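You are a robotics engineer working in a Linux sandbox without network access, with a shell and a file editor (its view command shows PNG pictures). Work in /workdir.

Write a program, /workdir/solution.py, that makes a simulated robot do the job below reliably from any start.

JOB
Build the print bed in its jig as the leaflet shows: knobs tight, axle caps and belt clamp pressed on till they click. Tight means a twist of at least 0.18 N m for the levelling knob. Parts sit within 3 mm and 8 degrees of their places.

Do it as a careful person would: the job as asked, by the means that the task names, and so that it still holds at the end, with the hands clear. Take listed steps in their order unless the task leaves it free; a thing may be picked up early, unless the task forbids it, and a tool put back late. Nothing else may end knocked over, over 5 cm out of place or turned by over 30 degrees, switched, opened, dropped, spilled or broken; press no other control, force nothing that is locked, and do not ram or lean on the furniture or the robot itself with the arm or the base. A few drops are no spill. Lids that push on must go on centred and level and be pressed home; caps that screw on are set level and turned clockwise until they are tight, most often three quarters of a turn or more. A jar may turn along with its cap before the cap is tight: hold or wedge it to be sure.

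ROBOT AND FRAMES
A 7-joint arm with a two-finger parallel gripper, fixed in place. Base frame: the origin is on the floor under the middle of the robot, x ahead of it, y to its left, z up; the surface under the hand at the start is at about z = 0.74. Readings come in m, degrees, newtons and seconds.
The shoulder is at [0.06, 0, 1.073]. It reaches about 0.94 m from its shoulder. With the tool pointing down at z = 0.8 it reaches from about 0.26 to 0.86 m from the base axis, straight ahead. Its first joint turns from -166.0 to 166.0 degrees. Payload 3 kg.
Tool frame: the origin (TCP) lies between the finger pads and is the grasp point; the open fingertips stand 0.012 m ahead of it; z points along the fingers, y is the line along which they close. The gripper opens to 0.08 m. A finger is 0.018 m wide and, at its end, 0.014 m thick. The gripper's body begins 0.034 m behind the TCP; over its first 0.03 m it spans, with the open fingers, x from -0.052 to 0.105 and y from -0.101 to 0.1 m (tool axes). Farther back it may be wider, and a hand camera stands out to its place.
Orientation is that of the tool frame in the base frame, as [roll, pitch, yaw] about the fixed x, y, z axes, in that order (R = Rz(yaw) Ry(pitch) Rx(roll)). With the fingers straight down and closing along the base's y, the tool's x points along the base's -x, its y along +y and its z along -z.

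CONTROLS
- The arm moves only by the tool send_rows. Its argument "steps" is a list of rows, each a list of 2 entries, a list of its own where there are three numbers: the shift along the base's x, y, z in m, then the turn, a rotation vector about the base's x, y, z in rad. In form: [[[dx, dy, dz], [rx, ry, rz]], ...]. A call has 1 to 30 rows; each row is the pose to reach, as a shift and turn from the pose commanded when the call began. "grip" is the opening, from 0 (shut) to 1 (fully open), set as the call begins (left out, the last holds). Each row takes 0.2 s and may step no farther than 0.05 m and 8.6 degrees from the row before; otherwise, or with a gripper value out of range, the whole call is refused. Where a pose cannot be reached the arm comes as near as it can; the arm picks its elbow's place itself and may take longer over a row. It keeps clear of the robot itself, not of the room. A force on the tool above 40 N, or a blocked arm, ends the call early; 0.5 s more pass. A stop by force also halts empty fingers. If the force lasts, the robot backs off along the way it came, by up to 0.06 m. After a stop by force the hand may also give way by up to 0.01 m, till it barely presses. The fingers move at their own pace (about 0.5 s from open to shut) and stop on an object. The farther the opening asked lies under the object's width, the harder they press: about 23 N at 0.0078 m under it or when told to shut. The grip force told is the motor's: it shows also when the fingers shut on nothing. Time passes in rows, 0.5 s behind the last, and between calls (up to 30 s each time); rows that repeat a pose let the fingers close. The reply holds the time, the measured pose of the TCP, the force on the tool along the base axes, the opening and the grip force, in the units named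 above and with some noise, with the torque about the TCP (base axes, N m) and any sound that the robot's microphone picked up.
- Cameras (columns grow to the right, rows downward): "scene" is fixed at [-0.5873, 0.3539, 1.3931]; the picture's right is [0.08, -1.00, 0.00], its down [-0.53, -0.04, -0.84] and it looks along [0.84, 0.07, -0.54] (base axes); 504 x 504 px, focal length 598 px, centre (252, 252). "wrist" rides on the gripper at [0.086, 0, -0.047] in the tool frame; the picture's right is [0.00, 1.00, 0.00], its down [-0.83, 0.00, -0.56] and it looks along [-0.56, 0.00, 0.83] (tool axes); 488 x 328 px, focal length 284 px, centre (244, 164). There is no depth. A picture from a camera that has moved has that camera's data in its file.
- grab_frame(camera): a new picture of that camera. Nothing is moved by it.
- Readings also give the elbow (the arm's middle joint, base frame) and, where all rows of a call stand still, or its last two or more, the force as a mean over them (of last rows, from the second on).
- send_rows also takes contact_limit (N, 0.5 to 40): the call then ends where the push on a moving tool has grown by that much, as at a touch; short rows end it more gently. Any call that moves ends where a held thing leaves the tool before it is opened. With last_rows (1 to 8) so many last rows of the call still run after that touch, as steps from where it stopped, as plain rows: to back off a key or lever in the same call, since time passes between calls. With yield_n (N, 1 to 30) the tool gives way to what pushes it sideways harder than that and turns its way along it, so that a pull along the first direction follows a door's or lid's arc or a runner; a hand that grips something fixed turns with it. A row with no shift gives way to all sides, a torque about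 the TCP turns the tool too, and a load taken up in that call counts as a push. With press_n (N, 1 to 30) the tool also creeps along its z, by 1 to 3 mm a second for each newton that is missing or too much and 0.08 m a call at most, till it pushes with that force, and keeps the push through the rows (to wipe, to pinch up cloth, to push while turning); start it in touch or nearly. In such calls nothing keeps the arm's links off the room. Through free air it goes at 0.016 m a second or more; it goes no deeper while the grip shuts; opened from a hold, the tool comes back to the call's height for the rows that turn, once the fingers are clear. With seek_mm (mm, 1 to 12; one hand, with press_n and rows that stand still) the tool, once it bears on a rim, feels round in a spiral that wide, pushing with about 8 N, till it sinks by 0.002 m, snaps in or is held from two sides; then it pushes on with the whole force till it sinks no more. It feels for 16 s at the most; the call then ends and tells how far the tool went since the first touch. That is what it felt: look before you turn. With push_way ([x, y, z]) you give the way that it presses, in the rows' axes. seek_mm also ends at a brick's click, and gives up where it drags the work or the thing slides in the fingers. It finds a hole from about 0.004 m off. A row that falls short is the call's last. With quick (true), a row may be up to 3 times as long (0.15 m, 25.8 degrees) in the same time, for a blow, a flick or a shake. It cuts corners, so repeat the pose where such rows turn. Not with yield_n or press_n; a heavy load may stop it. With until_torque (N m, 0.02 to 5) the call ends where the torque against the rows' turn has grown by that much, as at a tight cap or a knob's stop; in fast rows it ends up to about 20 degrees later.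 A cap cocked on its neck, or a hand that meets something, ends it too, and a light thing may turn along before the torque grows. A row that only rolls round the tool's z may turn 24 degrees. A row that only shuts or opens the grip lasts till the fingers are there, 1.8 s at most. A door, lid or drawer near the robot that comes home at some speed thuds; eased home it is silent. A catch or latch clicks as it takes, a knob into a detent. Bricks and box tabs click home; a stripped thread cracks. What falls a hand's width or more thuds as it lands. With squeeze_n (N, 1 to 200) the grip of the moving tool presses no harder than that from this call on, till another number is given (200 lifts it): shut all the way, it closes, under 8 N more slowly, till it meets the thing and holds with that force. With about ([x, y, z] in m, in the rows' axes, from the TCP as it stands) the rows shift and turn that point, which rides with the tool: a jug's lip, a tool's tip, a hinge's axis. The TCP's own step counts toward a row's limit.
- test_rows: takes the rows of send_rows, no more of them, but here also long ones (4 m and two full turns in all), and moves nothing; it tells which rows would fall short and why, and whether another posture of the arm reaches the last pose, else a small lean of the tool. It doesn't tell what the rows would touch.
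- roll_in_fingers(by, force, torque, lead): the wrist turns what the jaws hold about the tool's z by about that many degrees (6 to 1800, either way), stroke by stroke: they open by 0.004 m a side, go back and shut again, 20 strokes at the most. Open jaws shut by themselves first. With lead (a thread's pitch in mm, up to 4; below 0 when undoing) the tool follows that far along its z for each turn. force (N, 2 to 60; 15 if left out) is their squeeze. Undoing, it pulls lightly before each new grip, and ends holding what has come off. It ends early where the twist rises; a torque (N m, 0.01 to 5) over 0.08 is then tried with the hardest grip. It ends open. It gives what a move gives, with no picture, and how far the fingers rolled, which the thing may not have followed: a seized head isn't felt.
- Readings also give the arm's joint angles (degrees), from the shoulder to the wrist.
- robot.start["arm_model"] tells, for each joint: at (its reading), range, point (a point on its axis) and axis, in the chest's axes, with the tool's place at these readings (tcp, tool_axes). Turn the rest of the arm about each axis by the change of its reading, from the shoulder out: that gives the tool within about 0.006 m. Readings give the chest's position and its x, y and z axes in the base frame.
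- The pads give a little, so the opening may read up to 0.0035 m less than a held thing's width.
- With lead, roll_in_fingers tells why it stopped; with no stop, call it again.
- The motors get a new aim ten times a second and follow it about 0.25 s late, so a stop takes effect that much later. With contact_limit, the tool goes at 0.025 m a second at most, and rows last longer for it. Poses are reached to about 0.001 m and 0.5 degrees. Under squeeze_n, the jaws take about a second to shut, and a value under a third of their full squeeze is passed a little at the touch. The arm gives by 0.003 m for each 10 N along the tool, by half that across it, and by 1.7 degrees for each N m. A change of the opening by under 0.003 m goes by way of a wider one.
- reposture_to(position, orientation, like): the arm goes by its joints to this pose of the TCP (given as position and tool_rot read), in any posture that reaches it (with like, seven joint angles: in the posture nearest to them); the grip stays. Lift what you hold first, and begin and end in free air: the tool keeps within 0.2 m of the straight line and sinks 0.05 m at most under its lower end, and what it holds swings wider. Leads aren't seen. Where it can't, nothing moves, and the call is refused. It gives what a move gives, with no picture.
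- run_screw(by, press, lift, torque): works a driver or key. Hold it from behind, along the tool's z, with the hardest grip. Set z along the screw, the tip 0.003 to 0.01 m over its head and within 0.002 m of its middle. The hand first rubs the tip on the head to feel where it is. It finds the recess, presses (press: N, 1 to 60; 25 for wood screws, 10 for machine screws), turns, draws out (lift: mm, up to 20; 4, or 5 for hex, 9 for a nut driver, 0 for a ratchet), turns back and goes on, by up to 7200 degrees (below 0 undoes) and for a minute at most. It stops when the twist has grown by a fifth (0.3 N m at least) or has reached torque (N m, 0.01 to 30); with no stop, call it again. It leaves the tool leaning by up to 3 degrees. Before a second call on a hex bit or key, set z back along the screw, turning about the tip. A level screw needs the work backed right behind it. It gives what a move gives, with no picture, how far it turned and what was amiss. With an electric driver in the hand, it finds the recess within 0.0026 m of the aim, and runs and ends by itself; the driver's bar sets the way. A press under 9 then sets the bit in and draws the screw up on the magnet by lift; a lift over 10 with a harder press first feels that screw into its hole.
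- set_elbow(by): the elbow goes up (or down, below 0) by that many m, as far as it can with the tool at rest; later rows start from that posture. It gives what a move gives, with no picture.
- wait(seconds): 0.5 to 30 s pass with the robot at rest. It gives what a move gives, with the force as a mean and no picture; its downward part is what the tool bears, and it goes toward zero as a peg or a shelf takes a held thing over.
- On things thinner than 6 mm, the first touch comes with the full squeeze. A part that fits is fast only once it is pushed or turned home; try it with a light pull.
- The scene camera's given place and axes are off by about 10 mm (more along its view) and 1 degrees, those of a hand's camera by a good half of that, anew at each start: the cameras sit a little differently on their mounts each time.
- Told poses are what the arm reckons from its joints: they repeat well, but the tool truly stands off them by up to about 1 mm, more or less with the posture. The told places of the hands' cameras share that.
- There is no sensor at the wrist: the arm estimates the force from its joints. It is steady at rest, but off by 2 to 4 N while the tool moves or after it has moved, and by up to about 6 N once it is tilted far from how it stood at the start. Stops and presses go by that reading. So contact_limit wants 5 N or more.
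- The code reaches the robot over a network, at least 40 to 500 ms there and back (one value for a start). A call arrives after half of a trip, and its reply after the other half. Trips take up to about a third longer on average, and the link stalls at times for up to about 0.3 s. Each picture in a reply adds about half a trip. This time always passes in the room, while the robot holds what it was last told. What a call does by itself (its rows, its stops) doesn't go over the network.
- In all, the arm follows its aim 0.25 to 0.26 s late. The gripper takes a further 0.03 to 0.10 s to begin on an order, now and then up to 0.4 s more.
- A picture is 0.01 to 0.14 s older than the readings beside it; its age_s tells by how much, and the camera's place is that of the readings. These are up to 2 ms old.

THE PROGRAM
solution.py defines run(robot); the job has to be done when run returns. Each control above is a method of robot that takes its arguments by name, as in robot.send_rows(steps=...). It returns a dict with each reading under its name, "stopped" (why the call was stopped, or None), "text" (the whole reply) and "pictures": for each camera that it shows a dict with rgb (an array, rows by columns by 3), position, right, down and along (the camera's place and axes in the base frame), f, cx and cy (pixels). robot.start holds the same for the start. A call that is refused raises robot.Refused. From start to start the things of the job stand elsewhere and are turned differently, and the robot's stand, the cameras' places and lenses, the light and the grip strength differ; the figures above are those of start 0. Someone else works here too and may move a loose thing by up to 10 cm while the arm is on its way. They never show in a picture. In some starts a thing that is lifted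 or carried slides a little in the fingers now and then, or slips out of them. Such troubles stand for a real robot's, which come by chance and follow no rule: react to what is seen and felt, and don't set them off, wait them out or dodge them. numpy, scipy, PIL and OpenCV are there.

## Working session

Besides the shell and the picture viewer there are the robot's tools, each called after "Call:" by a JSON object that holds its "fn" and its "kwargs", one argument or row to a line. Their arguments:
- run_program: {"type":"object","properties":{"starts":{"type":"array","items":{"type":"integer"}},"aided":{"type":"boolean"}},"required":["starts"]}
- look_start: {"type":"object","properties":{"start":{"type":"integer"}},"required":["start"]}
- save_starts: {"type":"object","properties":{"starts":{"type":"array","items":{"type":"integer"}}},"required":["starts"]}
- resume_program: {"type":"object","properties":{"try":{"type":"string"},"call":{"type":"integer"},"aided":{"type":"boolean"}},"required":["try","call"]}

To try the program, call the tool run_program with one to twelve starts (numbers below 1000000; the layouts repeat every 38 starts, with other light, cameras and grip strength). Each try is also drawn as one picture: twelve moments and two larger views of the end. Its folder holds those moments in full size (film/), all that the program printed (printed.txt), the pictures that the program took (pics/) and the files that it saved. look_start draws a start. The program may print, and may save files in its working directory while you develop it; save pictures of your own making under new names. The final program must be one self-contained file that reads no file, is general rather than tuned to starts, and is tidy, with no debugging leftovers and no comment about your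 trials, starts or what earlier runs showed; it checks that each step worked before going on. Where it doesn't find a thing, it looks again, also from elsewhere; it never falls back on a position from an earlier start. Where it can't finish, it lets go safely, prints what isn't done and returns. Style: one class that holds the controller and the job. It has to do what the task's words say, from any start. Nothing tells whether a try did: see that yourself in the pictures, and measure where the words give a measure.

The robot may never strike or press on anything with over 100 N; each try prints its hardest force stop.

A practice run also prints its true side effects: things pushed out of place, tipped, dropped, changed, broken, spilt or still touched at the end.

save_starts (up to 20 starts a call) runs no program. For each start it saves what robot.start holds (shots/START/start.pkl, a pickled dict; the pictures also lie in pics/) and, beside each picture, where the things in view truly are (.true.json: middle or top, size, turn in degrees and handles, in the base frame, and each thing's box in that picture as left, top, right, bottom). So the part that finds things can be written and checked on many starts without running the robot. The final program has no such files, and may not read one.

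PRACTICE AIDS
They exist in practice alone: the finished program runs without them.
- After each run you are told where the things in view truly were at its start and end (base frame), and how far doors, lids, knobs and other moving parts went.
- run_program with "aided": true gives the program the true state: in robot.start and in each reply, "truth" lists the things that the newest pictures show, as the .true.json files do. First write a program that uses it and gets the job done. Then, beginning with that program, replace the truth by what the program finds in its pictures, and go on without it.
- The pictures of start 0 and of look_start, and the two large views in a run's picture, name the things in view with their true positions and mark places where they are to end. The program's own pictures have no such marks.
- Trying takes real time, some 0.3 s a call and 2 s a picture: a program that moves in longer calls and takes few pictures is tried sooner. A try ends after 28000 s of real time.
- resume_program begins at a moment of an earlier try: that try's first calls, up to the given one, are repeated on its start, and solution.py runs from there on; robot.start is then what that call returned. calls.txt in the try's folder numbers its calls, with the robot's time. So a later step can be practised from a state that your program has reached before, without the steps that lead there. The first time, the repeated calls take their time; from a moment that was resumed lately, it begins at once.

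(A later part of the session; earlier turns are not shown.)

```bash
cd /workdir && wc -l *.py && cat vis.py
```

```text
   681 ctl.py
    36 dev.py
    23 devutil.py
     1 exp.py
    44 exp0.py
    81 fit0.py
  1145 solution.py
    20 t1.py
     7 t10.py
    26 t2.py
    27 t3.py
    54 t4.py
    28 t5.py
    27 t6.py
    23 t7.py
    37 t8.py
    32 t9.py
    27 util.py
   427 vis.py
  2746 total
"""Builds the print bed in its jig, in the order of the leaflet."""
import re
from collections import namedtuple
from types import SimpleNamespace

import cv2
import numpy as np
from scipy.ndimage import gaussian_filter1d, map_coordinates
from scipy.optimize import least_squares
from scipy.spatial.transform import Rotation

PI = np.pi
DEG = PI / 180
UP = np.array([0.0, 0.0, 1.0])
BENCH_Z = 0.74
SHOULDER = np.array([0.06, 0.0, 1.073])
LEAFLET_HALF_WIDTH = 0.2125
LEAFLET_LEAN = 30 * DEG


# ---------------------------------------------------------------- geometry

def wrap(angle, period=2 * PI):
    return (angle + period / 2) % period - period / 2


def turn_z(yaw):
    c, s = np.cos(yaw), np.sin(yaw)
    return np.array([[c, -s, 0], [s, c, 0], [0, 0, 1.0]])


def turn(vector):
    return Rotation.from_rotvec(vector).as_matrix()


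def hand_axes(heading, pitch=0.0):
    """Tool axes with the fingers down and the camera looking toward the heading."""
    return turn_z(heading) @ turn([0, pitch, 0]) @ np.diag([-1.0, 1.0, -1.0])


def azimuth(p):
    return np.arctan2(p[1] - SHOULDER[1], p[0] - SHOULDER[0])


def radius(p):
    return np.hypot(p[0] - SHOULDER[0], p[1] - SHOULDER[1])


def box(x0, x1, y0, y1, z0, z1):
    """Corners of a box that is given in mm."""
    return np.array([[x, y, z] for z in (z0, z1) for x in (x0, x1) for y in (y0, y1)]) / 1000


def drum(rings, x=0, y=0, sides=36):
    """Rim points of a convex body of revolution that is given as (radius, height) rings in mm."""
    a = np.arange(sides) * 2 * PI / sides
    return np.vstack([np.c_[x + r * np.cos(a), y + r * np.sin(a), np.full(sides, z)]
                      for r, z in rings]) / 1000


def slab(x0, x1, y0, y1, z, step=10):
    """A level raster of points that is given in mm."""
    return np.array([[x, y, z] for x in np.linspace(x0, x1, int((x1 - x0) / step) + 2)
                     for y in np.linspace(y0, y1, int((y1 - y0) / step) + 2)]) / 1000


def placed(solids, p, axes):
    return [s @ axes.T + p for s in solids]


# ---------------------------------------------------------------- the kit
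# Shapes are unions of convex solids that stand on z = 0. A hue is (log R/G, log B/G) less that of
# the bench. The jig's y axis points to the edge of the bed where the cable leaves.

CORNERS = [(-1, 1), (1, 1), (1, -1), (-1, -1)]
JIG_BARS = [box(95, 106.8, -40, 40, 14.3, 14.4) @ turn_z(k * PI / 2).T for k in range(4)]
LEAFLET = slab(-212.5, 212.5, 0, 305, 0, 20) @ turn([PI / 2 - LEAFLET_LEAN, 0, 0]).T
SHAPES = {
    "guide": [box(-11, 11, -21.5, 21.5, 0, 4), box(-11, -6, 2.5, 21.5, 0, 16),
              box(6, 11, 2.5, 21.5, 0, 16)],
    "short spacer": [drum([(7.6, 0), (8, 0.4), (8, 13.6), (7.6, 14)])],
    "long spacer": [drum([(7.6, 0), (8, 0.4), (8, 17.6), (7.6, 18)])],
    "carriage": [box(-47.5, 47.5, -39.6, 39.6, 3.4, 3.5)]
    + [box(40, 99, -8.85, 8.85, 3.4, 3.5) @ turn_z(PI / 4 + k * PI / 2).T for k in range(4)]
    + [drum([(9.7, 3.5)], 70 * x, 70 * y) for x, y in CORNERS],
    "knob": [drum([(22, 0), (22, 10)], sides=6) @ turn_z(k * PI / 6).T for k in (0, 1)],
    "clamp": [box(-8.8, 8.8, -17.8, 17.8, 9, 20.7), box(-4, 4, -10, 10, 0, 9)],
    "roller": [drum([(9.4, 0), (11.9, 2.3), (11.9, 8.6), (9.4, 10.9)])],
    "cap": [drum([(7.5, 0), (7.5, 12), (6.5, 13)])],
    "bearing": [drum([(7.6, 11)])],
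    "bed": [box(-94.4, 94.4, -94.4, 94.4, 7, 10)],
}
HUES = {
    "guide": (-0.71, -0.09), "short spacer": (0.0, -0.67), "long spacer": (0.44, -0.37),
    "carriage": (-0.10, 0.30), "knob": (0.85, 0.19), "clamp": (0.33, 1.04),
    "cap": (-0.45, 0.74), "jig": (-0.96, 0.29),
}
SYMMETRY = {"guide": 2 * PI, "carriage": PI, "clamp": PI, "knob": PI / 6, "bed": PI / 2}


# ---------------------------------------------------------------- pictures

def make_view(picture, bench=None):
    axes = np.column_stack([picture["right"], picture["down"], picture["along"]])
    axes = Rotation.from_matrix(axes).as_matrix()
    view = SimpleNamespace(rgb=np.asarray(picture["rgb"], np.float32), f=picture["f"], axes=axes,
                           pos=np.array(picture["position"], float),
                           centre=np.array([picture["cx"], picture["cy"]]) - 0.5)
    soft = cv2.GaussianBlur(view.rgb, (0, 0), 0.8) + 6
    hue = np.log(soft[..., [0, 2]] / soft[..., [1]])
    if bench is None:
        wood = (abs(hue[..., 0] - 0.25) < 0.2) & (abs(hue[..., 1] + 0.48) < 0.2) & (soft[..., 1] > 60)
        bench = np.median(hue[wood], axis=0) if wood.sum() > 500 else np.array([0.21, -0.42])
    view.bench = bench
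    view.hue = hue - bench
    view.grey = soft.mean(axis=2) - 6
    view.seen = np.ones(view.grey.shape, bool)
    small = cv2.resize(view.grey, None, fx=0.25, fy=0.25, interpolation=cv2.INTER_AREA)
    small = cv2.morphologyEx(small, cv2.MORPH_CLOSE, np.ones((21, 21), np.uint8))
    view.light = view.grey / (cv2.resize(cv2.blur(small, (5, 5)), view.grey.shape[::-1]) + 1)
    view.wood = (np.linalg.norm(view.hue, axis=2) < 0.16) & (view.light > 0.5)
    return view


def project(view, points):
    q = (points - view.pos) @ view.axes
    return view.centre + view.f * q[..., :2] / np.maximum(q[..., 2:], 1e-3)


def on_level(view, pixel, z):
    way = view.axes @ np.r_[(np.asarray(pixel) - view.centre) / view.f, 1]
    return view.pos + way * (z - view.pos[2]) / min(way[2], -1e-3)


def sample(view, image, points, outside=0.0):
    """Values of an image at the pixels that show a 2-D array of points."""
    uv = project(view, points).astype(np.float32)
    return cv2.remap(image.astype(np.float32), uv[..., 0], uv[..., 1], cv2.INTER_LINEAR,
                     borderMode=cv2.BORDER_CONSTANT, borderValue=outside)


def grid(half, step):
    g = np.arange(-round(half / step), round(half / step) + 1) * step
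    x, y = np.meshgrid(g, g)
    return np.stack([x, y, 0 * x], axis=-1)


def colour_mask(view, kind):
    """Pixels that have the colour of a kind of part."""
    size = np.linalg.norm(view.hue, axis=2)
    if kind == "roller":
        return (view.light < 0.45) & (size < 0.42) & view.seen
    hue = np.array(HUES[kind])
    share = view.hue @ hue / (hue @ hue)
    aside = np.linalg.norm(view.hue - share[..., None] * hue, axis=2)
    if kind == "carriage":
        return (share > 0.5) & (share < 1.7) & (aside < 0.12) & (view.grey > 45) & view.seen
    return (share > 0.45) & (aside < 0.3 * size) & view.seen


def likeness(view, kind):
    """An image that rises on a part, and is blind to light and shade on the bench and on grey things."""
    if kind in ("roller", "bed", "bearing"):
        return (0.5 if kind == "bearing" else -0.5) * view.grey

    def colour(hue):
        return np.exp([view.bench[0] + hue[0], 0, view.bench[1] + hue[1]])

    part, images = colour(HUES[kind]), []
    for ground in [(0, 0)] + [HUES["carriage"]] * (kind not in ("carriage", "jig")):
        other = colour(ground)
        weights = part - other * (part @ other) / (other @ other)
        images.append(view.rgb @ (0.5 * weights / (weights @ part)).astype(np.float32))
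    return cv2.GaussianBlur(np.min(images, axis=0), (0, 0), 0.6)


def silhouette(view, solids):
    mask = np.zeros(view.grey.shape, np.uint8)
    for solid in solids:
        hull = cv2.convexHull(np.clip(project(view, solid), -4000, 4000).astype(np.float32))
        cv2.fillConvexPoly(mask, np.round(hull * 16).astype(np.int32), 1, shift=4)
    return mask > 0


def grown(mask, pixels):
    disc = cv2.getStructuringElement(cv2.MORPH_ELLIPSE, (2 * pixels + 1,) * 2)
    return cv2.dilate(mask.astype(np.uint8), disc) > 0


def outline(view, solids, step=2.0):
    """Points on the outline of solids, as blends of their corners, and its normals in the picture."""
    hulls = []
    for solid in solids:
        uv = project(view, solid)
        order = cv2.convexHull(uv.astype(np.float32), returnPoints=False)[:, 0]
        sides = np.roll(uv[order], -1, axis=0) - uv[order]
        lengths = np.linalg.norm(sides, axis=1) + 1e-9
        hulls.append((order, uv[order], sides, lengths, sides[:, ::-1] * [1, -1] / lengths[:, None]))
    rows, first = [], 0
    for k, (order, corners, sides, lengths, normals) in enumerate(hulls):
        ends = np.r_[0, np.cumsum(lengths)]
        along = np.arange(step / 2, min(ends[-1], 4000), step)
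        j = np.searchsorted(ends, along, side="right") - 1
        t = (along - ends[j]) / lengths[j]
        beyond = corners[j] + sides[j] * t[:, None] + 1.5 * normals[j]
        keep = (np.minimum(t, 1 - t) * lengths[j] > 1.5) | (len(order) > 11)
        for m, other in enumerate(hulls):
            if m != k:
                keep &= ((beyond[:, None] - other[1]) * other[4]).sum(axis=2).max(axis=1) > 0.5
        rows.append(np.c_[first + order[j], first + np.roll(order, -1)[j], t, normals[j]][keep])
        first += len(solids[k])
    rows = np.vstack(rows)
    return SimpleNamespace(a=rows[:, 0].astype(int), b=rows[:, 1].astype(int), t=rows[:, 2:3],
                           normals=rows[:, 3:])


def outline_pixels(view, solids, line):
    corners = np.vstack(solids)
    return project(view, corners[line.a] * (1 - line.t) + corners[line.b] * line.t)


def edge_offsets(view, image, pixels, normals, reach):
    """How far along each normal the steepest fall of the image lies; nan where there is none.

    Without an image it is the sharpest change from the inner to the outer colour."""
    steps = np.arange(-reach - 2, reach + 2.01, 0.25)
    at = (pixels[:, None] + normals[:, None] * steps[:, None]).transpose(2, 0, 1)[::-1]
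    if image is None:
        colours = np.stack([map_coordinates(view.rgb[..., c], at, order=1, mode="nearest")
                            for c in range(3)], axis=-1)
        change = colours[:, 4:10].mean(axis=1) - colours[:, -10:-4].mean(axis=1)
        change /= np.linalg.norm(change, axis=1, keepdims=True) + 1e-6
        profile = (colours * change[:, None]).sum(axis=2)
    else:
        profile = map_coordinates(image, at, order=1, mode="nearest")
    fall = -4 * gaussian_filter1d(profile, 2.5, axis=1, order=1)[:, 8:-8]
    j = fall.argmax(axis=1)
    found = (j > 0) & (j < fall.shape[1] - 1)
    j = np.clip(j, 1, fall.shape[1] - 2)
    before, peak, after = (fall[np.arange(len(j)), j + k] for k in (-1, 0, 1))
    offsets = steps[8:-8][j] + 0.125 * (before - after) / np.minimum(before - 2 * peak + after, -1e-6)
    return np.where(found & (peak > (4 if image is None else 1.5)), offsets, np.nan)


def in_sight(view, pixels):
    u, v = np.round(pixels).astype(int).T
    rows, columns = view.seen.shape
    inside = (u > 2) & (u < columns - 3) & (v > 2) & (v < rows - 3)
    return inside & view.seen[np.clip(v, 0, rows - 1), np.clip(u, 0, columns - 1)]


def fit_outline(views, kind, model, start, reaches, spread=None, fine=True):
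    """Fits the parameters of model(x) -> solids to the edges in the views.

    Returns them, the share of the visible outline that lies on an edge, and the visible share."""
    images = [likeness(view, kind) for view in views]
    x = start = np.array(start, float)
    stages = [(reach, images) for reach in reaches] + [(1.75, [None] * len(views))] * (2 * fine)
    for reach, sources in stages:
        solids, matches, visible, total = model(x), [], 0, 0
        for view, image in zip(views, sources):
            line = outline(view, solids)
            pixels = outline_pixels(view, solids, line)
            offsets = edge_offsets(view, image, pixels, line.normals, reach)
            sight = in_sight(view, pixels)
            use = sight & np.isfinite(offsets)
            visible, total = visible + sight.sum(), total + len(sight)
            matches.append((view, line, use, pixels + line.normals * offsets[:, None]))
        if sum(use.sum() for _, _, use, _ in matches) < 10:
            return x, 0.0, 0.0

        def misses(y):
            moved = model(y)
            return np.concatenate([((outline_pixels(view, moved, line) - edges) * line.normals)
                                   .sum(axis=1)[use] for view, line, use, edges in matches])

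        def residuals(y):
            return misses(y) if spread is None else np.r_[misses(y), (y - start) / spread]

        x = least_squares(residuals, x, loss="cauchy", f_scale=max(0.5, reach / 5), x_scale="jac",
                          max_nfev=12).x
    return x, (abs(misses(x)) < 1.2).sum() / visible, visible / total


def best_match(view, image, centre, half, step, template, size, yaws):
    """Slides a template of weights over an image that is laid out on the level of centre.

    Returns the best score with its place and yaw."""
    points = grid(half + size, step) + centre
    flat = cv2.GaussianBlur(sample(view, image, points), (0, 0), 0.7)
    cells, best = grid(size, step), (-np.inf, centre, 0.0)
    for yaw in yaws:
        local = cells @ turn_z(yaw)
        plus, minus = template(local[..., 0], local[..., 1])
        weights = (plus / plus.sum() - minus / minus.sum()).astype(np.float32)
        _, score, _, (u, v) = cv2.minMaxLoc(cv2.matchTemplate(flat, weights, cv2.TM_CCORR))
        if score > best[0]:
            best = score, points[v + len(cells) // 2, u + len(cells) // 2], yaw
    return best


def jig_template(x, y):
    far, near = np.maximum(abs(x), abs(y)), np.minimum(abs(x), abs(y))
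    return (abs(far - 0.101) < 0.007) & (near < 0.04), (far < 0.08) | ((far < 0.12) & (near > 0.055))


def carriage_covers(x, y, margin):
    x, y = abs(x), abs(y)
    return (((x < 0.048 + margin) & (y < 0.04 + margin))
            | ((abs(x - y) < 1.414 * (0.009 + margin)) & (np.hypot(x, y) < 0.108 + margin)))


def carriage_template(x, y):
    return carriage_covers(x, y, 0), carriage_covers(x, y, 0.014) & ~carriage_covers(x, y, 0.002)


def leaflet_template(x, y):
    white = (abs(x) < LEAFLET_HALF_WIDTH) & (y > 0) & (y < 0.016)
    return white, (abs(x) < LEAFLET_HALF_WIDTH + 0.025) & (abs(y) < 0.016) & ~white


def spot_jig(view):
    """Rough place and yaw (but for quarter turns) of the jig, or None."""
    score, p, yaw = best_match(view, colour_mask(view, "jig"), np.array([0.1, 0, BENCH_Z + 0.013]),
                               0.8, 0.004, jig_template, 0.16, np.arange(0, 90, 3) * DEG)
    return (p, yaw) if score > 0.3 else None


def part_at(kind, p, yaw=0.0):
    return SimpleNamespace(kind=kind, p=np.array(p, float), yaw=yaw)


def solids_of(part):
    return placed(SHAPES[part.kind], part.p, turn_z(part.yaw))


def local(frame, points):
    """Points in the frame of a part."""
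    return (points - frame.p) @ turn_z(frame.yaw)


def spot_on(frame, x, y, z=0):
    """The point that lies so many mm from the origin of a part, along its axes."""
    return frame.p + turn_z(frame.yaw) @ np.array([x, y, z]) / 1000


def refine(views, part, reaches=(6, 3), spread=(1, 1, 1e-6), fine=True):
    """Fits an upright part to its outline, by default on its level; notes how well it fits."""
    def model(x):
        return placed(SHAPES[part.kind], x[:3], turn_z(x[3]))

    x, fit, shown = fit_outline(views, part.kind, model, [*part.p, part.yaw], reaches,
                                np.array([*spread, 10 if part.kind in SYMMETRY else 1e-3]), fine)
    result = part_at(part.kind, x[:3], x[3])
    result.fit, result.shown = fit, shown
    return result


def overlap(view, blob, part):
    shape = silhouette(view, solids_of(part)) & view.seen
    if part.kind == "guide":
        hole = drum([(3.5, 4)], 0, -10.5)
        shape &= ~silhouette(view, placed([hole], part.p, turn_z(part.yaw)))
    return (shape & blob).sum() / max((shape | blob).sum(), 1)


def blobs(view, kind):
    mask = colour_mask(view, kind).astype(np.uint8)
    count, labels, stats, _ = cv2.connectedComponentsWithStats(mask)
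    for k in range(1, count):
        if stats[k, cv2.CC_STAT_AREA] < 25:
            continue
        blob = (labels == k).astype(np.uint8)
        if kind != "guide":
            rims, _ = cv2.findContours(blob, cv2.RETR_EXTERNAL, cv2.CHAIN_APPROX_SIMPLE)
            cv2.fillConvexPoly(blob, cv2.convexHull(np.vstack(rims)), 1)
        yield blob > 0


def middle(mask):
    return np.argwhere(mask).mean(axis=0)[::-1]


def spot_parts(view, kind, level):
    """Parts of a kind that lie on the bench in a view, roughly placed."""
    if kind == "carriage":
        centre = on_level(view, view.centre, level + 0.003)
        score, p, yaw = best_match(view, colour_mask(view, kind), centre, 0.3, 0.003,
                                   carriage_template, 0.126, np.arange(0, 90, 4) * DEG)
        if score < 0.45:
            return []
        fits = [refine([view], part_at(kind, [*p[:2], level], yaw + k * PI / 2), (8, 5, 3))
                for k in (0, 1)]
        best = max(fits, key=lambda part: part.fit)
        best.overlap = score
        return [best]
    parts = []
    height = np.vstack(SHAPES[kind])[:, 2].max()
    for blob in blobs(view, kind):
        p = on_level(view, middle(blob), level + height / 2) - UP * height / 2
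        expected = silhouette(view, solids_of(part_at(kind, p))).sum()
        around = grown(blob, 7) & ~grown(blob, 3) & view.seen
        if not 0.45 * expected < blob.sum() < 1.9 * expected or view.wood[around].sum() < 0.35 * around.sum():
            continue
        guesses = []
        for yaw in np.arange(0, SYMMETRY.get(kind, 1e-3), 7.5 * DEG):
            shape = silhouette(view, solids_of(part_at(kind, p, yaw)))
            if shape.any():
                shift = on_level(view, middle(blob), level) - on_level(view, middle(shape), level)
                guess = part_at(kind, p + shift, yaw)
                guess.overlap = overlap(view, blob, guess)
                guesses.append(guess)
        if guesses:
            parts.append(max(guesses, key=lambda part: part.overlap))
    return parts


def close_fit(view, part):
    """The exact place of a part that was spotted in a close view."""
    if part.kind == "guide":
        fits = [refine([view], part_at("guide", spot_on(part, 0, y), part.yaw + by))
                for by in (0, PI) for y in (-3, 0, 3)]
        return max(fits, key=lambda each: each.fit)
    close = refine([view], part)
    if part.kind == "roller":
        close.fit = min(close.fit, refine([view], part_at("bearing", close.p), (3,), (1e-4, 1e-4, 1e-6)).fit)
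    return close
```

```bash
cd /workdir && sed -n 1,420p ctl.py
```

```text
# ---------------------------------------------------------------- the arm
# A heading is the way that the hand's camera faces; a pitch leans the hand toward that way.

EYE = np.array([0.086, 0.0, -0.047])
MOUNT = np.array([[0, -0.82714, -0.56199], [1, 0, 0], [0, -0.56199, 0.82714]])
HAND = np.vstack([slab(-52, 40, -101, 101, -34), slab(-52, 40, -101, 101, -100, 25),
                  slab(40, 105, -35, 35, -34), slab(40, 105, -35, 35, -75, 25),
                  slab(-65, 65, -65, 65, -200, 25)])
FINGERTIP = 0.012
OPENING = 0.08
TRAVEL = 0.085
SHORTEST_SPAN, LONGEST_SPAN = 0.222, 0.706


def span(p, axes):
    """Distance from the shoulder to the wrist at a pose of the tool."""
    flange = p - 0.207 * axes[:, 2] - SHOULDER
    along = flange @ axes[:, 2]
    return np.hypot(along, np.sqrt(flange @ flange - along ** 2) - 0.088)


def unwound(p, heading):
    """The heading, in the turn that the last joint can take at p."""
    return azimuth(p) + wrap(heading - azimuth(p) - PI / 4) + PI / 4


def wrist_allows(p, heading):
    return abs(unwound(p, heading) - azimuth(p) - PI / 4) < 148 * DEG


def outward(p):
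    return turn_z(azimuth(p))[:, 0]


def within_span(p, axes, shortest=0.245, longest=0.69):
    """The point moved toward or away from the robot till the arm reaches it with ease."""
    for _ in range(4):
        p = p + outward(p) * (np.clip(span(p, axes), shortest, longest) - span(p, axes))
    return p


def resampled(path, step):
    """Rows of (x, y, z, heading, pitch) along a path, each a step at most from the last."""
    gaps = np.diff(path, axis=0)
    costs = np.maximum(np.linalg.norm(gaps[:, :3], axis=1) / step, np.linalg.norm(gaps[:, 3:], axis=1) / 0.135)
    ends = np.r_[0, np.cumsum(costs + 1e-9)]
    marks = np.linspace(0, ends[-1], int(ends[-1]) + 2)[1:]
    return np.column_stack([np.interp(marks, ends, column) for column in path.T])


# ---------------------------------------------------------------- the job
# Places are in mm from the middle of the bed, and heights in mm above the bench.

STUDS = [(70 * x, 70 * y) for x, y in CORNERS]
AXLES = [(36 * x, 24 * y) for x, y in CORNERS]
STUD_TOP, BOSS_TOP, AXLE_TOP, CAP_TOP = 47.5, 44, 57.5, 62
STEPS = ([("guide", (-70, 80.5)), ("short spacer", STUDS[0])] + [("long spacer", at) for at in STUDS[1:]]
         + [("carriage", (0, 0))] + [("knob", STUDS[k]) for k in (0, 2, 1, 3)] + [("clamp", (0, 0))]
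         + [("roller", at) for at in AXLES] + [("cap", at) for at in AXLES])
Kind = namedtuple("Kind", "width tip entry seat")
KINDS = {
    "guide": Kind(22, 7.5, STUD_TOP, 10), "short spacer": Kind(16, 3, STUD_TOP, 14),
    "long spacer": Kind(16, 5, STUD_TOP, 10), "carriage": Kind(20, 6, STUD_TOP, 28),
    "knob": Kind(43, 3, STUD_TOP, 32), "clamp": Kind(18, 11, BOSS_TOP, 35),
    "roller": Kind(24, 3, AXLE_TOP, 38), "cap": Kind(15, 3, AXLE_TOP, 49),
}
KEYED = ("guide", "carriage", "clamp")
THREAD_START, THREAD_LEAD = 36.5, 0.8
TWIST_WANTED, TWIST_ENOUGH = 0.3, 0.23
MAP_CELL = 0.004


class Setback(Exception):
    """A try at a step failed; another may work."""


class Unfinished(Exception):
    """The job cannot go on."""


class Builder:
    def __init__(self, robot):
        self.robot = robot
        self.state = robot.start
        self.aim = self.pose()
        self.eye = EYE, MOUNT
        self.bench = None
        self.level = BENCH_Z
        self.jig = self.bed = self.carriage = self.leaflet = self.load = None
        self.ahead = 0.0
        self.latched = False
        self.loose, self.blocked, self.mounted = [], [], []
        self.cells = grid(1.0, MAP_CELL)
        self.free = np.zeros(self.cells.shape[:2], bool)

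    # ------------------------------------------------------------ moving

    def pose(self):
        return (np.array(self.state["position"], float),
                Rotation.from_euler("xyz", self.state["tool_rot"], degrees=True).as_matrix())

    def attitude(self):
        axes = self.aim[1]
        return np.arctan2(-axes[0, 1], axes[1, 1]), np.arcsin(np.clip(axes[2, 0], -1, 1))

    def note(self, reply):
        """Keeps track of the commanded pose, of catches and of the thing in the fingers."""
        self.state = reply
        p, axes = self.pose()
        if "row's line" in (reply["stopped"] or ""):
            self.aim = np.r_[self.aim[0][:2], p[2]], self.aim[1]
        off = Rotation.from_matrix(axes @ self.aim[1].T).magnitude()
        if "measured one" in reply["text"] or np.linalg.norm(p - self.aim[0]) > 0.002 or off > DEG:
            self.aim = p, axes
        for sound in re.findall("snap|click|pop", str(reply.get("heard", ""))):
            self.latched = sound != "pop"
        if self.load and reply["gripper_width"] < self.load.width / 2:
            kind, self.load = self.load.kind, None
            self.loose.append(part_at(kind, np.r_[p[:2], self.level]))
            raise Setback(f"the {kind} slipped out of the fingers")
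        return reply

    def follow(self, poses, **options):
        for first in range(0, len(poses), 30):
            chunk = poses[first:first + 30]
            p0, axes0 = self.aim
            rows = [[(p - p0).tolist(), Rotation.from_matrix(axes @ axes0.T).as_rotvec().tolist()]
                    for p, axes in chunk]
            reply = self.robot.send_rows(steps=rows, **options)
            self.aim = chunk[-1]
            if self.note(reply)["stopped"] or "out of reach" in reply["text"]:
                return False
        return True

    def move(self, p, axes=None, step=0.02, **options):
        """Moves in a straight line; tells whether nothing stopped it."""
        p0, axes0 = self.aim
        w = np.zeros(3) if axes is None else Rotation.from_matrix(axes @ axes0.T).as_rotvec()
        n = int(max(np.linalg.norm(p - p0) / step, np.linalg.norm(w) / 0.13)) + 1
        return self.follow([(p0 + (p - p0) * k / n, turn(w * k / n) @ axes0) for k in range(1, n + 1)],
                           **options)

    def press(self, force, **options):
        self.follow([self.aim] * 4, press_n=force, **options)
        self.aim = self.pose()

    def grip(self, width):
        self.follow([self.aim] * 2, grip=min(width / OPENING, 1.0))

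    def tallest(self):
        return (CAP_TOP if self.carriage else STUD_TOP) / 1000

    def lowest_height(self, p):
        """How low the tool may pass a place. Loads go low over the bench, and rise at the jig."""
        if not self.load:
            return self.level + TRAVEL
        from_jig = abs(local(self.jig, p)[:2]).max() - 0.075 - self.load.reach
        return self.level + self.load.hang + max(0.036, self.tallest() + 0.01 - max(from_jig, 0))

    def off_leaflet(self, p):
        """The nearest point before the leaflet at which the hand is free to turn."""
        if not self.leaflet:
            return p
        return p - turn_z(self.leaflet.yaw)[:, 1] * max(0, local(self.leaflet, p)[1] + 0.125)

    def leaflet_gap(self, p, axes):
        x, y, z = local(self.leaflet, HAND @ axes.T + p).T
        return np.maximum(abs(x) - LEAFLET_HALF_WIDTH - 0.012, z * np.tan(LEAFLET_LEAN) - y).min()

    def travel(self, p, heading, pitch=0.0, **options):
        """Goes up, across (round the leaflet) and down to a pose."""
        p0, (heading0, pitch0) = self.aim[0], self.attitude()
        start, end = np.r_[p0, unwound(p0, heading0), pitch0], np.r_[p, unwound(p, heading), pitch]
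        nodes = [start, np.r_[self.off_leaflet(p0), start[3:]], np.r_[self.off_leaflet(p), end[3:]], end]
        path = np.vstack([np.linspace(a, b, 40) for a, b in zip(nodes, nodes[1:])])
        for row in path:
            row[2] = max(self.lowest_height(row[:3]), 0 if self.load else row[2])
        spans = [span(row[:3], hand_axes(*row[3:])) for row in path[[0, -1]]]
        for row in path:
            row[:3] = within_span(row[:3], hand_axes(*row[3:]), min(0.245, *spans), max(0.69, *spans))
        legs = [resampled(leg, step) for leg, step in
                [(np.array([start, path[0]]), 0.015), (path, 0.025 if self.load else 0.04),
                 (np.array([path[-1], end]), 0.015)]]
        rows = np.vstack([part for leg in legs for part in (leg, leg[-1:])])
        if not self.follow([(row[:3], hand_axes(*row[3:])) for row in rows], **options):
            raise Setback("the arm did not get where it was sent")
        self.aim = self.aim[0] + 0.4 * (self.pose()[0] - self.aim[0]), self.aim[1]

    def raise_elbow(self):
        if abs(self.state["joint angles"][2]) > 22:
            self.note(self.robot.set_elbow(by=0.15))

    # ------------------------------------------------------------ looking

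    def aim_camera(self, view):
        view.pos = view.tcp + view.tool @ self.eye[0]
        view.axes = view.tool @ self.eye[1]

    def snap(self):
        view = make_view(self.robot.grab_frame(camera="wrist")["pictures"]["wrist"], self.bench)
        view.tcp, view.tool = self.pose()[0], view.axes @ MOUNT.T
        self.aim_camera(view)
        if not self.load:
            view.seen[245:] = False
            view.seen[245:, 175:313] = self.state["gripper_width"] > 0.075
        return view

    def look_at(self, target, distance, heading, pitch):
        axes = hand_axes(heading, pitch)
        p = target - axes @ (self.eye[1][:, 2] * distance + self.eye[0])
        p = within_span(np.r_[p[:2], max(p[2], self.level + TRAVEL)], axes)
        while self.leaflet and self.leaflet_gap(p, axes) < 0.015:
            p = p - 0.005 * turn_z(self.leaflet.yaw)[:, 1]
        self.travel(p, heading, pitch, grip=1.0)
        return self.snap()

    def look_down(self, target, distance):
        """Looks at a place on the bench, with the hand turned to suit the arm and the leaflet."""
        heading = azimuth(target)
        if self.leaflet_gap(target + UP * (distance - 0.075), hand_axes(heading)) < 0.015:
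            heading = self.ahead
        pitch = np.interp(radius(target), [0.25, 0.36, 0.75, 0.87], [22, 0, 0, -16]) + 15 * (distance > 0.25)
        return self.look_at(target, distance, heading, pitch * DEG)

    def find_jig(self):
        """Finds the jig, and from views all round it how the hand's camera truly sits."""
        guess = spot_jig(make_view(self.robot.start["pictures"]["scene"]))
        sweep = [turn_z(azimuth(self.aim[0]) + a * DEG) @ [0.55, 0, BENCH_Z] for a in (0, 35, -35, 70, -70)]
        for p in [guess[0]] * bool(guess) + sweep:
            view = self.look_at(p, 0.36, azimuth(p), 15 * DEG)
            guess = spot_jig(view)
            if guess and self.measure_jig(view, *guess):
                return
        raise Unfinished("the jig was not found")

    def measure_jig(self, view, p, yaw):
        self.bench = view.bench
        heading = azimuth(p) + wrap(yaw - azimuth(p), PI / 2)
        views = [view] + [self.look_at(p + turn_z(heading) @ [0, aside, 0], distance, heading + h * DEG, q * DEG)
                          for aside, distance, h, q in [(0, 0.25, -70, 5), (-0.08, 0.27, 0, 0), (0, 0.24, 0, 22),
                                                        (0.08, 0.27, 0, 0), (0, 0.25, 95, 5)]]

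        def model(x):
            self.eye = EYE + x[4:7], MOUNT @ turn(x[7:])
            for each in views:
                self.aim_camera(each)
            return placed(JIG_BARS, x[:3], turn_z(x[3]))

        x, fit, _ = fit_outline(views, "jig", model, [p[0], p[1], BENCH_Z, heading - PI / 2] + [0] * 6,
                                (22, 14, 9, 5, 3, 2), fine=False)
        log("jig", x * 1000, fit)  # DEV
        if fit < 0.75:
            self.eye = EYE, MOUNT
            return False
        model(x)

        def brass(frame):
            """How much the two brass blocks of the cable corner show where this frame has them."""
            blocks = np.array([[spot_on(frame, -70 + side, y, 16) for y in (86, 89, 92)] for side in (-15, 15)])
            return np.median([sample(v, v.rgb[..., 0] - v.rgb[..., 2], blocks).mean() for v in views])

        frames = [part_at("bed", x[:3], x[3] + k * PI / 2) for k in range(4)]
        log("brass", np.array([brass(f) for f in frames]))  # DEV
        self.jig = self.bed = max(frames, key=brass)
        self.level, self.ahead = x[2], x[3] + PI / 2
        self.measure_bed(views)
        return True

    def measure_bed(self, views):
        """The bed has some play in the jig."""
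        hidden = placed([box(95, 107, -42, 42, 6, 15) @ turn_z(k * PI / 2).T for k in range(4)],
                        self.jig.p, turn_z(self.jig.yaw))
        for view in views:
            view.seen &= ~grown(silhouette(view, hidden + [s for m in self.mounted for s in solids_of(m)]), 3)
        bed = refine(views, self.bed, (5, 3), fine=False)
        log("bed", local(self.jig, bed.p) * 1000, (bed.yaw - self.jig.yaw) / DEG, bed.fit)  # DEV
        if bed.fit > 0.6 and np.linalg.norm(bed.p - self.jig.p) < 0.003:
            self.bed = bed

    def measure_assembly(self):
        view = self.look_at(self.jig.p + UP * 0.02, 0.21, self.ahead, 20 * DEG)
        carriage = refine([view], self.carriage, (5, 3))
        log("carriage", local(self.jig, carriage.p) * 1000, (carriage.yaw - self.jig.yaw) / DEG, carriage.fit)  # DEV
        if carriage.fit > 0.5 and np.linalg.norm(carriage.p - self.carriage.p) < 0.003:
            self.carriage = carriage
        self.measure_bed([view])

    def find_leaflet(self):
        """The leaflet stands behind the jig, and the hand has to keep off it."""
        behind = self.jig.p + turn_z(self.ahead) @ [0.22, 0, 0]
        for distance, pitch in (0.48, 0), (0.42, 10):
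            view = self.look_at(behind - turn_z(self.ahead) @ [0.02, 0, 0], distance, self.ahead, pitch * DEG)
            score, p, yaw = best_match(view, colour_mask(view, "carriage"), behind, 0.15, 0.003,
                                       leaflet_template, 0.24, self.ahead - PI / 2 + np.arange(-20, 21) * DEG)
            log("leaflet", score, local(self.jig, p) * 1000, (yaw - self.jig.yaw) / DEG)  # DEV
            if score > 0.5:
                self.leaflet = part_at("leaflet", p, yaw)
                return
        raise Unfinished("the leaflet was not found, so the hand cannot keep clear of it")

    def on_bench(self, points):
        """Whether points lie in reach, beside the jig and not under the leaflet."""
        x, y, _ = np.moveaxis(local(self.leaflet, points), -1, 0)
        return ((abs(local(self.jig, points)[..., :2]).max(axis=-1) > 0.116)
                & ((abs(x) > LEAFLET_HALF_WIDTH) | (y < 0))
                & (np.linalg.norm((points - SHOULDER)[..., :2], axis=-1) < 0.93))

    def take_stock(self, view, kinds):
        """Notes the free bench and the loose parts that a view shows; returns those parts."""
        sheet = LEAFLET @ turn_z(self.leaflet.yaw).T + self.leaflet.p
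        sheet = sheet[(sheet - view.pos) @ view.axes[:, 2] > 0.05]
        if len(sheet) > 2:
            view.seen &= ~silhouette(view, [sheet])
        cells = self.cells + UP * self.level
        shown = (sample(view, view.seen, cells) > 0.99) & (np.linalg.norm(cells - view.pos, axis=-1) < 0.6)
        self.free[shown] = ((sample(view, view.wood, cells) > 0.5) & self.on_bench(cells))[shown]
        found = [part for kind in kinds for part in spot_parts(view, kind, self.level)
                 if self.on_bench(part.p) and part.overlap > 0.55]
        for part in found:
            self.forget(part)
        self.loose += found
        return found

    def forget(self, part):
        self.loose = [other for other in self.loose
                      if other.kind != part.kind or np.linalg.norm(other.p - part.p) > 0.02]

    def survey(self, kinds, again=0):
        """Looks over the bench round the jig; a second time wider, and from other places."""
        frame = part_at("bed", self.jig.p, self.ahead - PI / 2)
        targets = [spot_on(frame, *at) for at in [(-400, 100), (-360, -100), (0, -120), (0, 130), (340, -100),
                                                  (360, 140)]]
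        if again:
            targets = [np.r_[SHOULDER[:2], self.level] + turn_z(azimuth(frame.p) + a * DEG) @ [r, 0, 0]
                       for r, angles in [(0.38, (80, 40, 0, -40, -80)), (0.7, (-60, -36, -12, 12, 36, 60))]
                       for a in np.add(angles, 10 * (again - 1))]
        for target in targets:
            pitch = np.clip((0.72 - radius(target)) * 80, 0, 25) * DEG
            self.take_stock(self.look_at(target, 0.36, azimuth(target), pitch), kinds)

    def find(self, kind):
        """A loose part of a kind, and the close view that shows it."""
        ruled_out = []
        for again in range(3):
            while len(ruled_out) < 30:
                known = [part for part in self.loose if part.kind == kind
                         and all(np.linalg.norm(part.p - p) > 0.015 for p in ruled_out)]
                if not known:
                    break
                guess = min(known, key=lambda part: np.linalg.norm(part.p - self.jig.p))
                self.forget(guess)
                view = self.look_down(guess.p, 0.26 if kind == "carriage" else 0.16)
                found = self.take_stock(view, [kind])
                for part in found:
                    if np.linalg.norm(part.p - guess.p) < 0.035:
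                        close = close_fit(view, part)
                        log("seen", kind, close.p * 1000, close.yaw / DEG, part.overlap, close.fit)  # DEV
                        if close.fit > 0.7:
                            return close, view
                        ruled_out.append(part.p)
                ruled_out.append(guess.p)
                self.take_stock(self.look_down(guess.p, 0.32), [kind])
            if again < 2:
                ruled_out = []
                self.survey([kind], again + 1)
        raise Unfinished(f"no loose {kind} was found")

    # ------------------------------------------------------------ taking parts

    def facing(self, p, heading):
        """The heading or, if the wrist cannot turn that far at p, its opposite."""
        return heading if wrist_allows(p, heading) else heading + PI

    def grasps(self, part, rough):
        """Ways to grip a part: upright and fit to mount it, or rough, just to shift it."""
        kind, p = part.kind, part.p
        width, tip = KINDS[kind].width, KINDS[kind].tip
        turns = np.arange(0, 360, 15)
        if kind == "knob":
            turns = turns[1::2]
        elif kind == "carriage" and rough:
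            p, width, tip = min((spot_on(part, *at) for at in AXLES), key=radius), 5, 18
        elif kind in KEYED:
            turns = [0, 90, 180, 270] if rough else [0, 180]
        if kind == "guide":
            p = spot_on(part, 0, 12)
            if not rough:
                turns = [0 if wrist_allows(spot_on(self.bed, *STUDS[0]), self.bed.yaw + PI / 2) else 180]
        for angle in turns:
            heading = part.yaw + PI / 2 + angle * DEG
            across = {"guide": 19, "clamp": 36}.get(kind, width) if angle % 180 else width
            for pitch in np.array([0, 8, 16, 24, 32, -8] if rough else [0]) * DEG:
                rise = tip / 1000 + FINGERTIP * np.cos(pitch) + 0.008 * abs(np.sin(pitch)) - 0.001 * rough
                yield SimpleNamespace(p=p + turn_z(heading) @ [0.005 * np.sin(pitch), 0, rise], heading=heading,
                                      pitch=pitch, width=across / 1000, rough=rough)

    def arm_allows(self, grasp):
        axes = hand_axes(grasp.heading, grasp.pitch)
        hand = HAND @ axes.T + grasp.p
        pegs = [(at, STUD_TOP, 0.024) for at in STUDS] + [(at, CAP_TOP, 0.018) for at in AXLES if self.carriage]
        for at, top, reach in pegs:
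            peg = spot_on(self.bed, *at, top)
            if ((np.linalg.norm((hand - peg)[:, :2], axis=1) < reach) & (hand[:, 2] < peg[2] + 0.001)).any():
                return False
        lifted = min(span(grasp.p + UP * rise, axes) for rise in (0, 0.04, 0.07))
        return (wrist_allows(grasp.p, grasp.heading) and self.leaflet_gap(grasp.p, axes) > 0.008
                and lifted > SHORTEST_SPAN and span(grasp.p, axes) < LONGEST_SPAN
                and hand[:, 2].min() > self.level + 0.018)

    def plan_grasp(self, view, part):
        """The grasp that leaves the fingers most room; a rough one only if no other will do."""
        cells = grid(0.08, 0.001) + part.p + UP * 0.008
        own = grown(silhouette(view, solids_of(part)), 7)
        clear = (sample(view, view.wood | own | ~view.seen, cells, 1.0) > 0.5) & self.on_bench(cells)
        clear = cv2.morphologyEx(clear.astype(np.uint8), cv2.MORPH_CLOSE, np.ones((3, 3), np.uint8))
        room = cv2.distanceTransform(clear, cv2.DIST_L2, 5) / 1000
        options = [grasp for rough in (False, True) for grasp in self.grasps(part, rough) if self.arm_allows(grasp)]
        for grasp in options:
```

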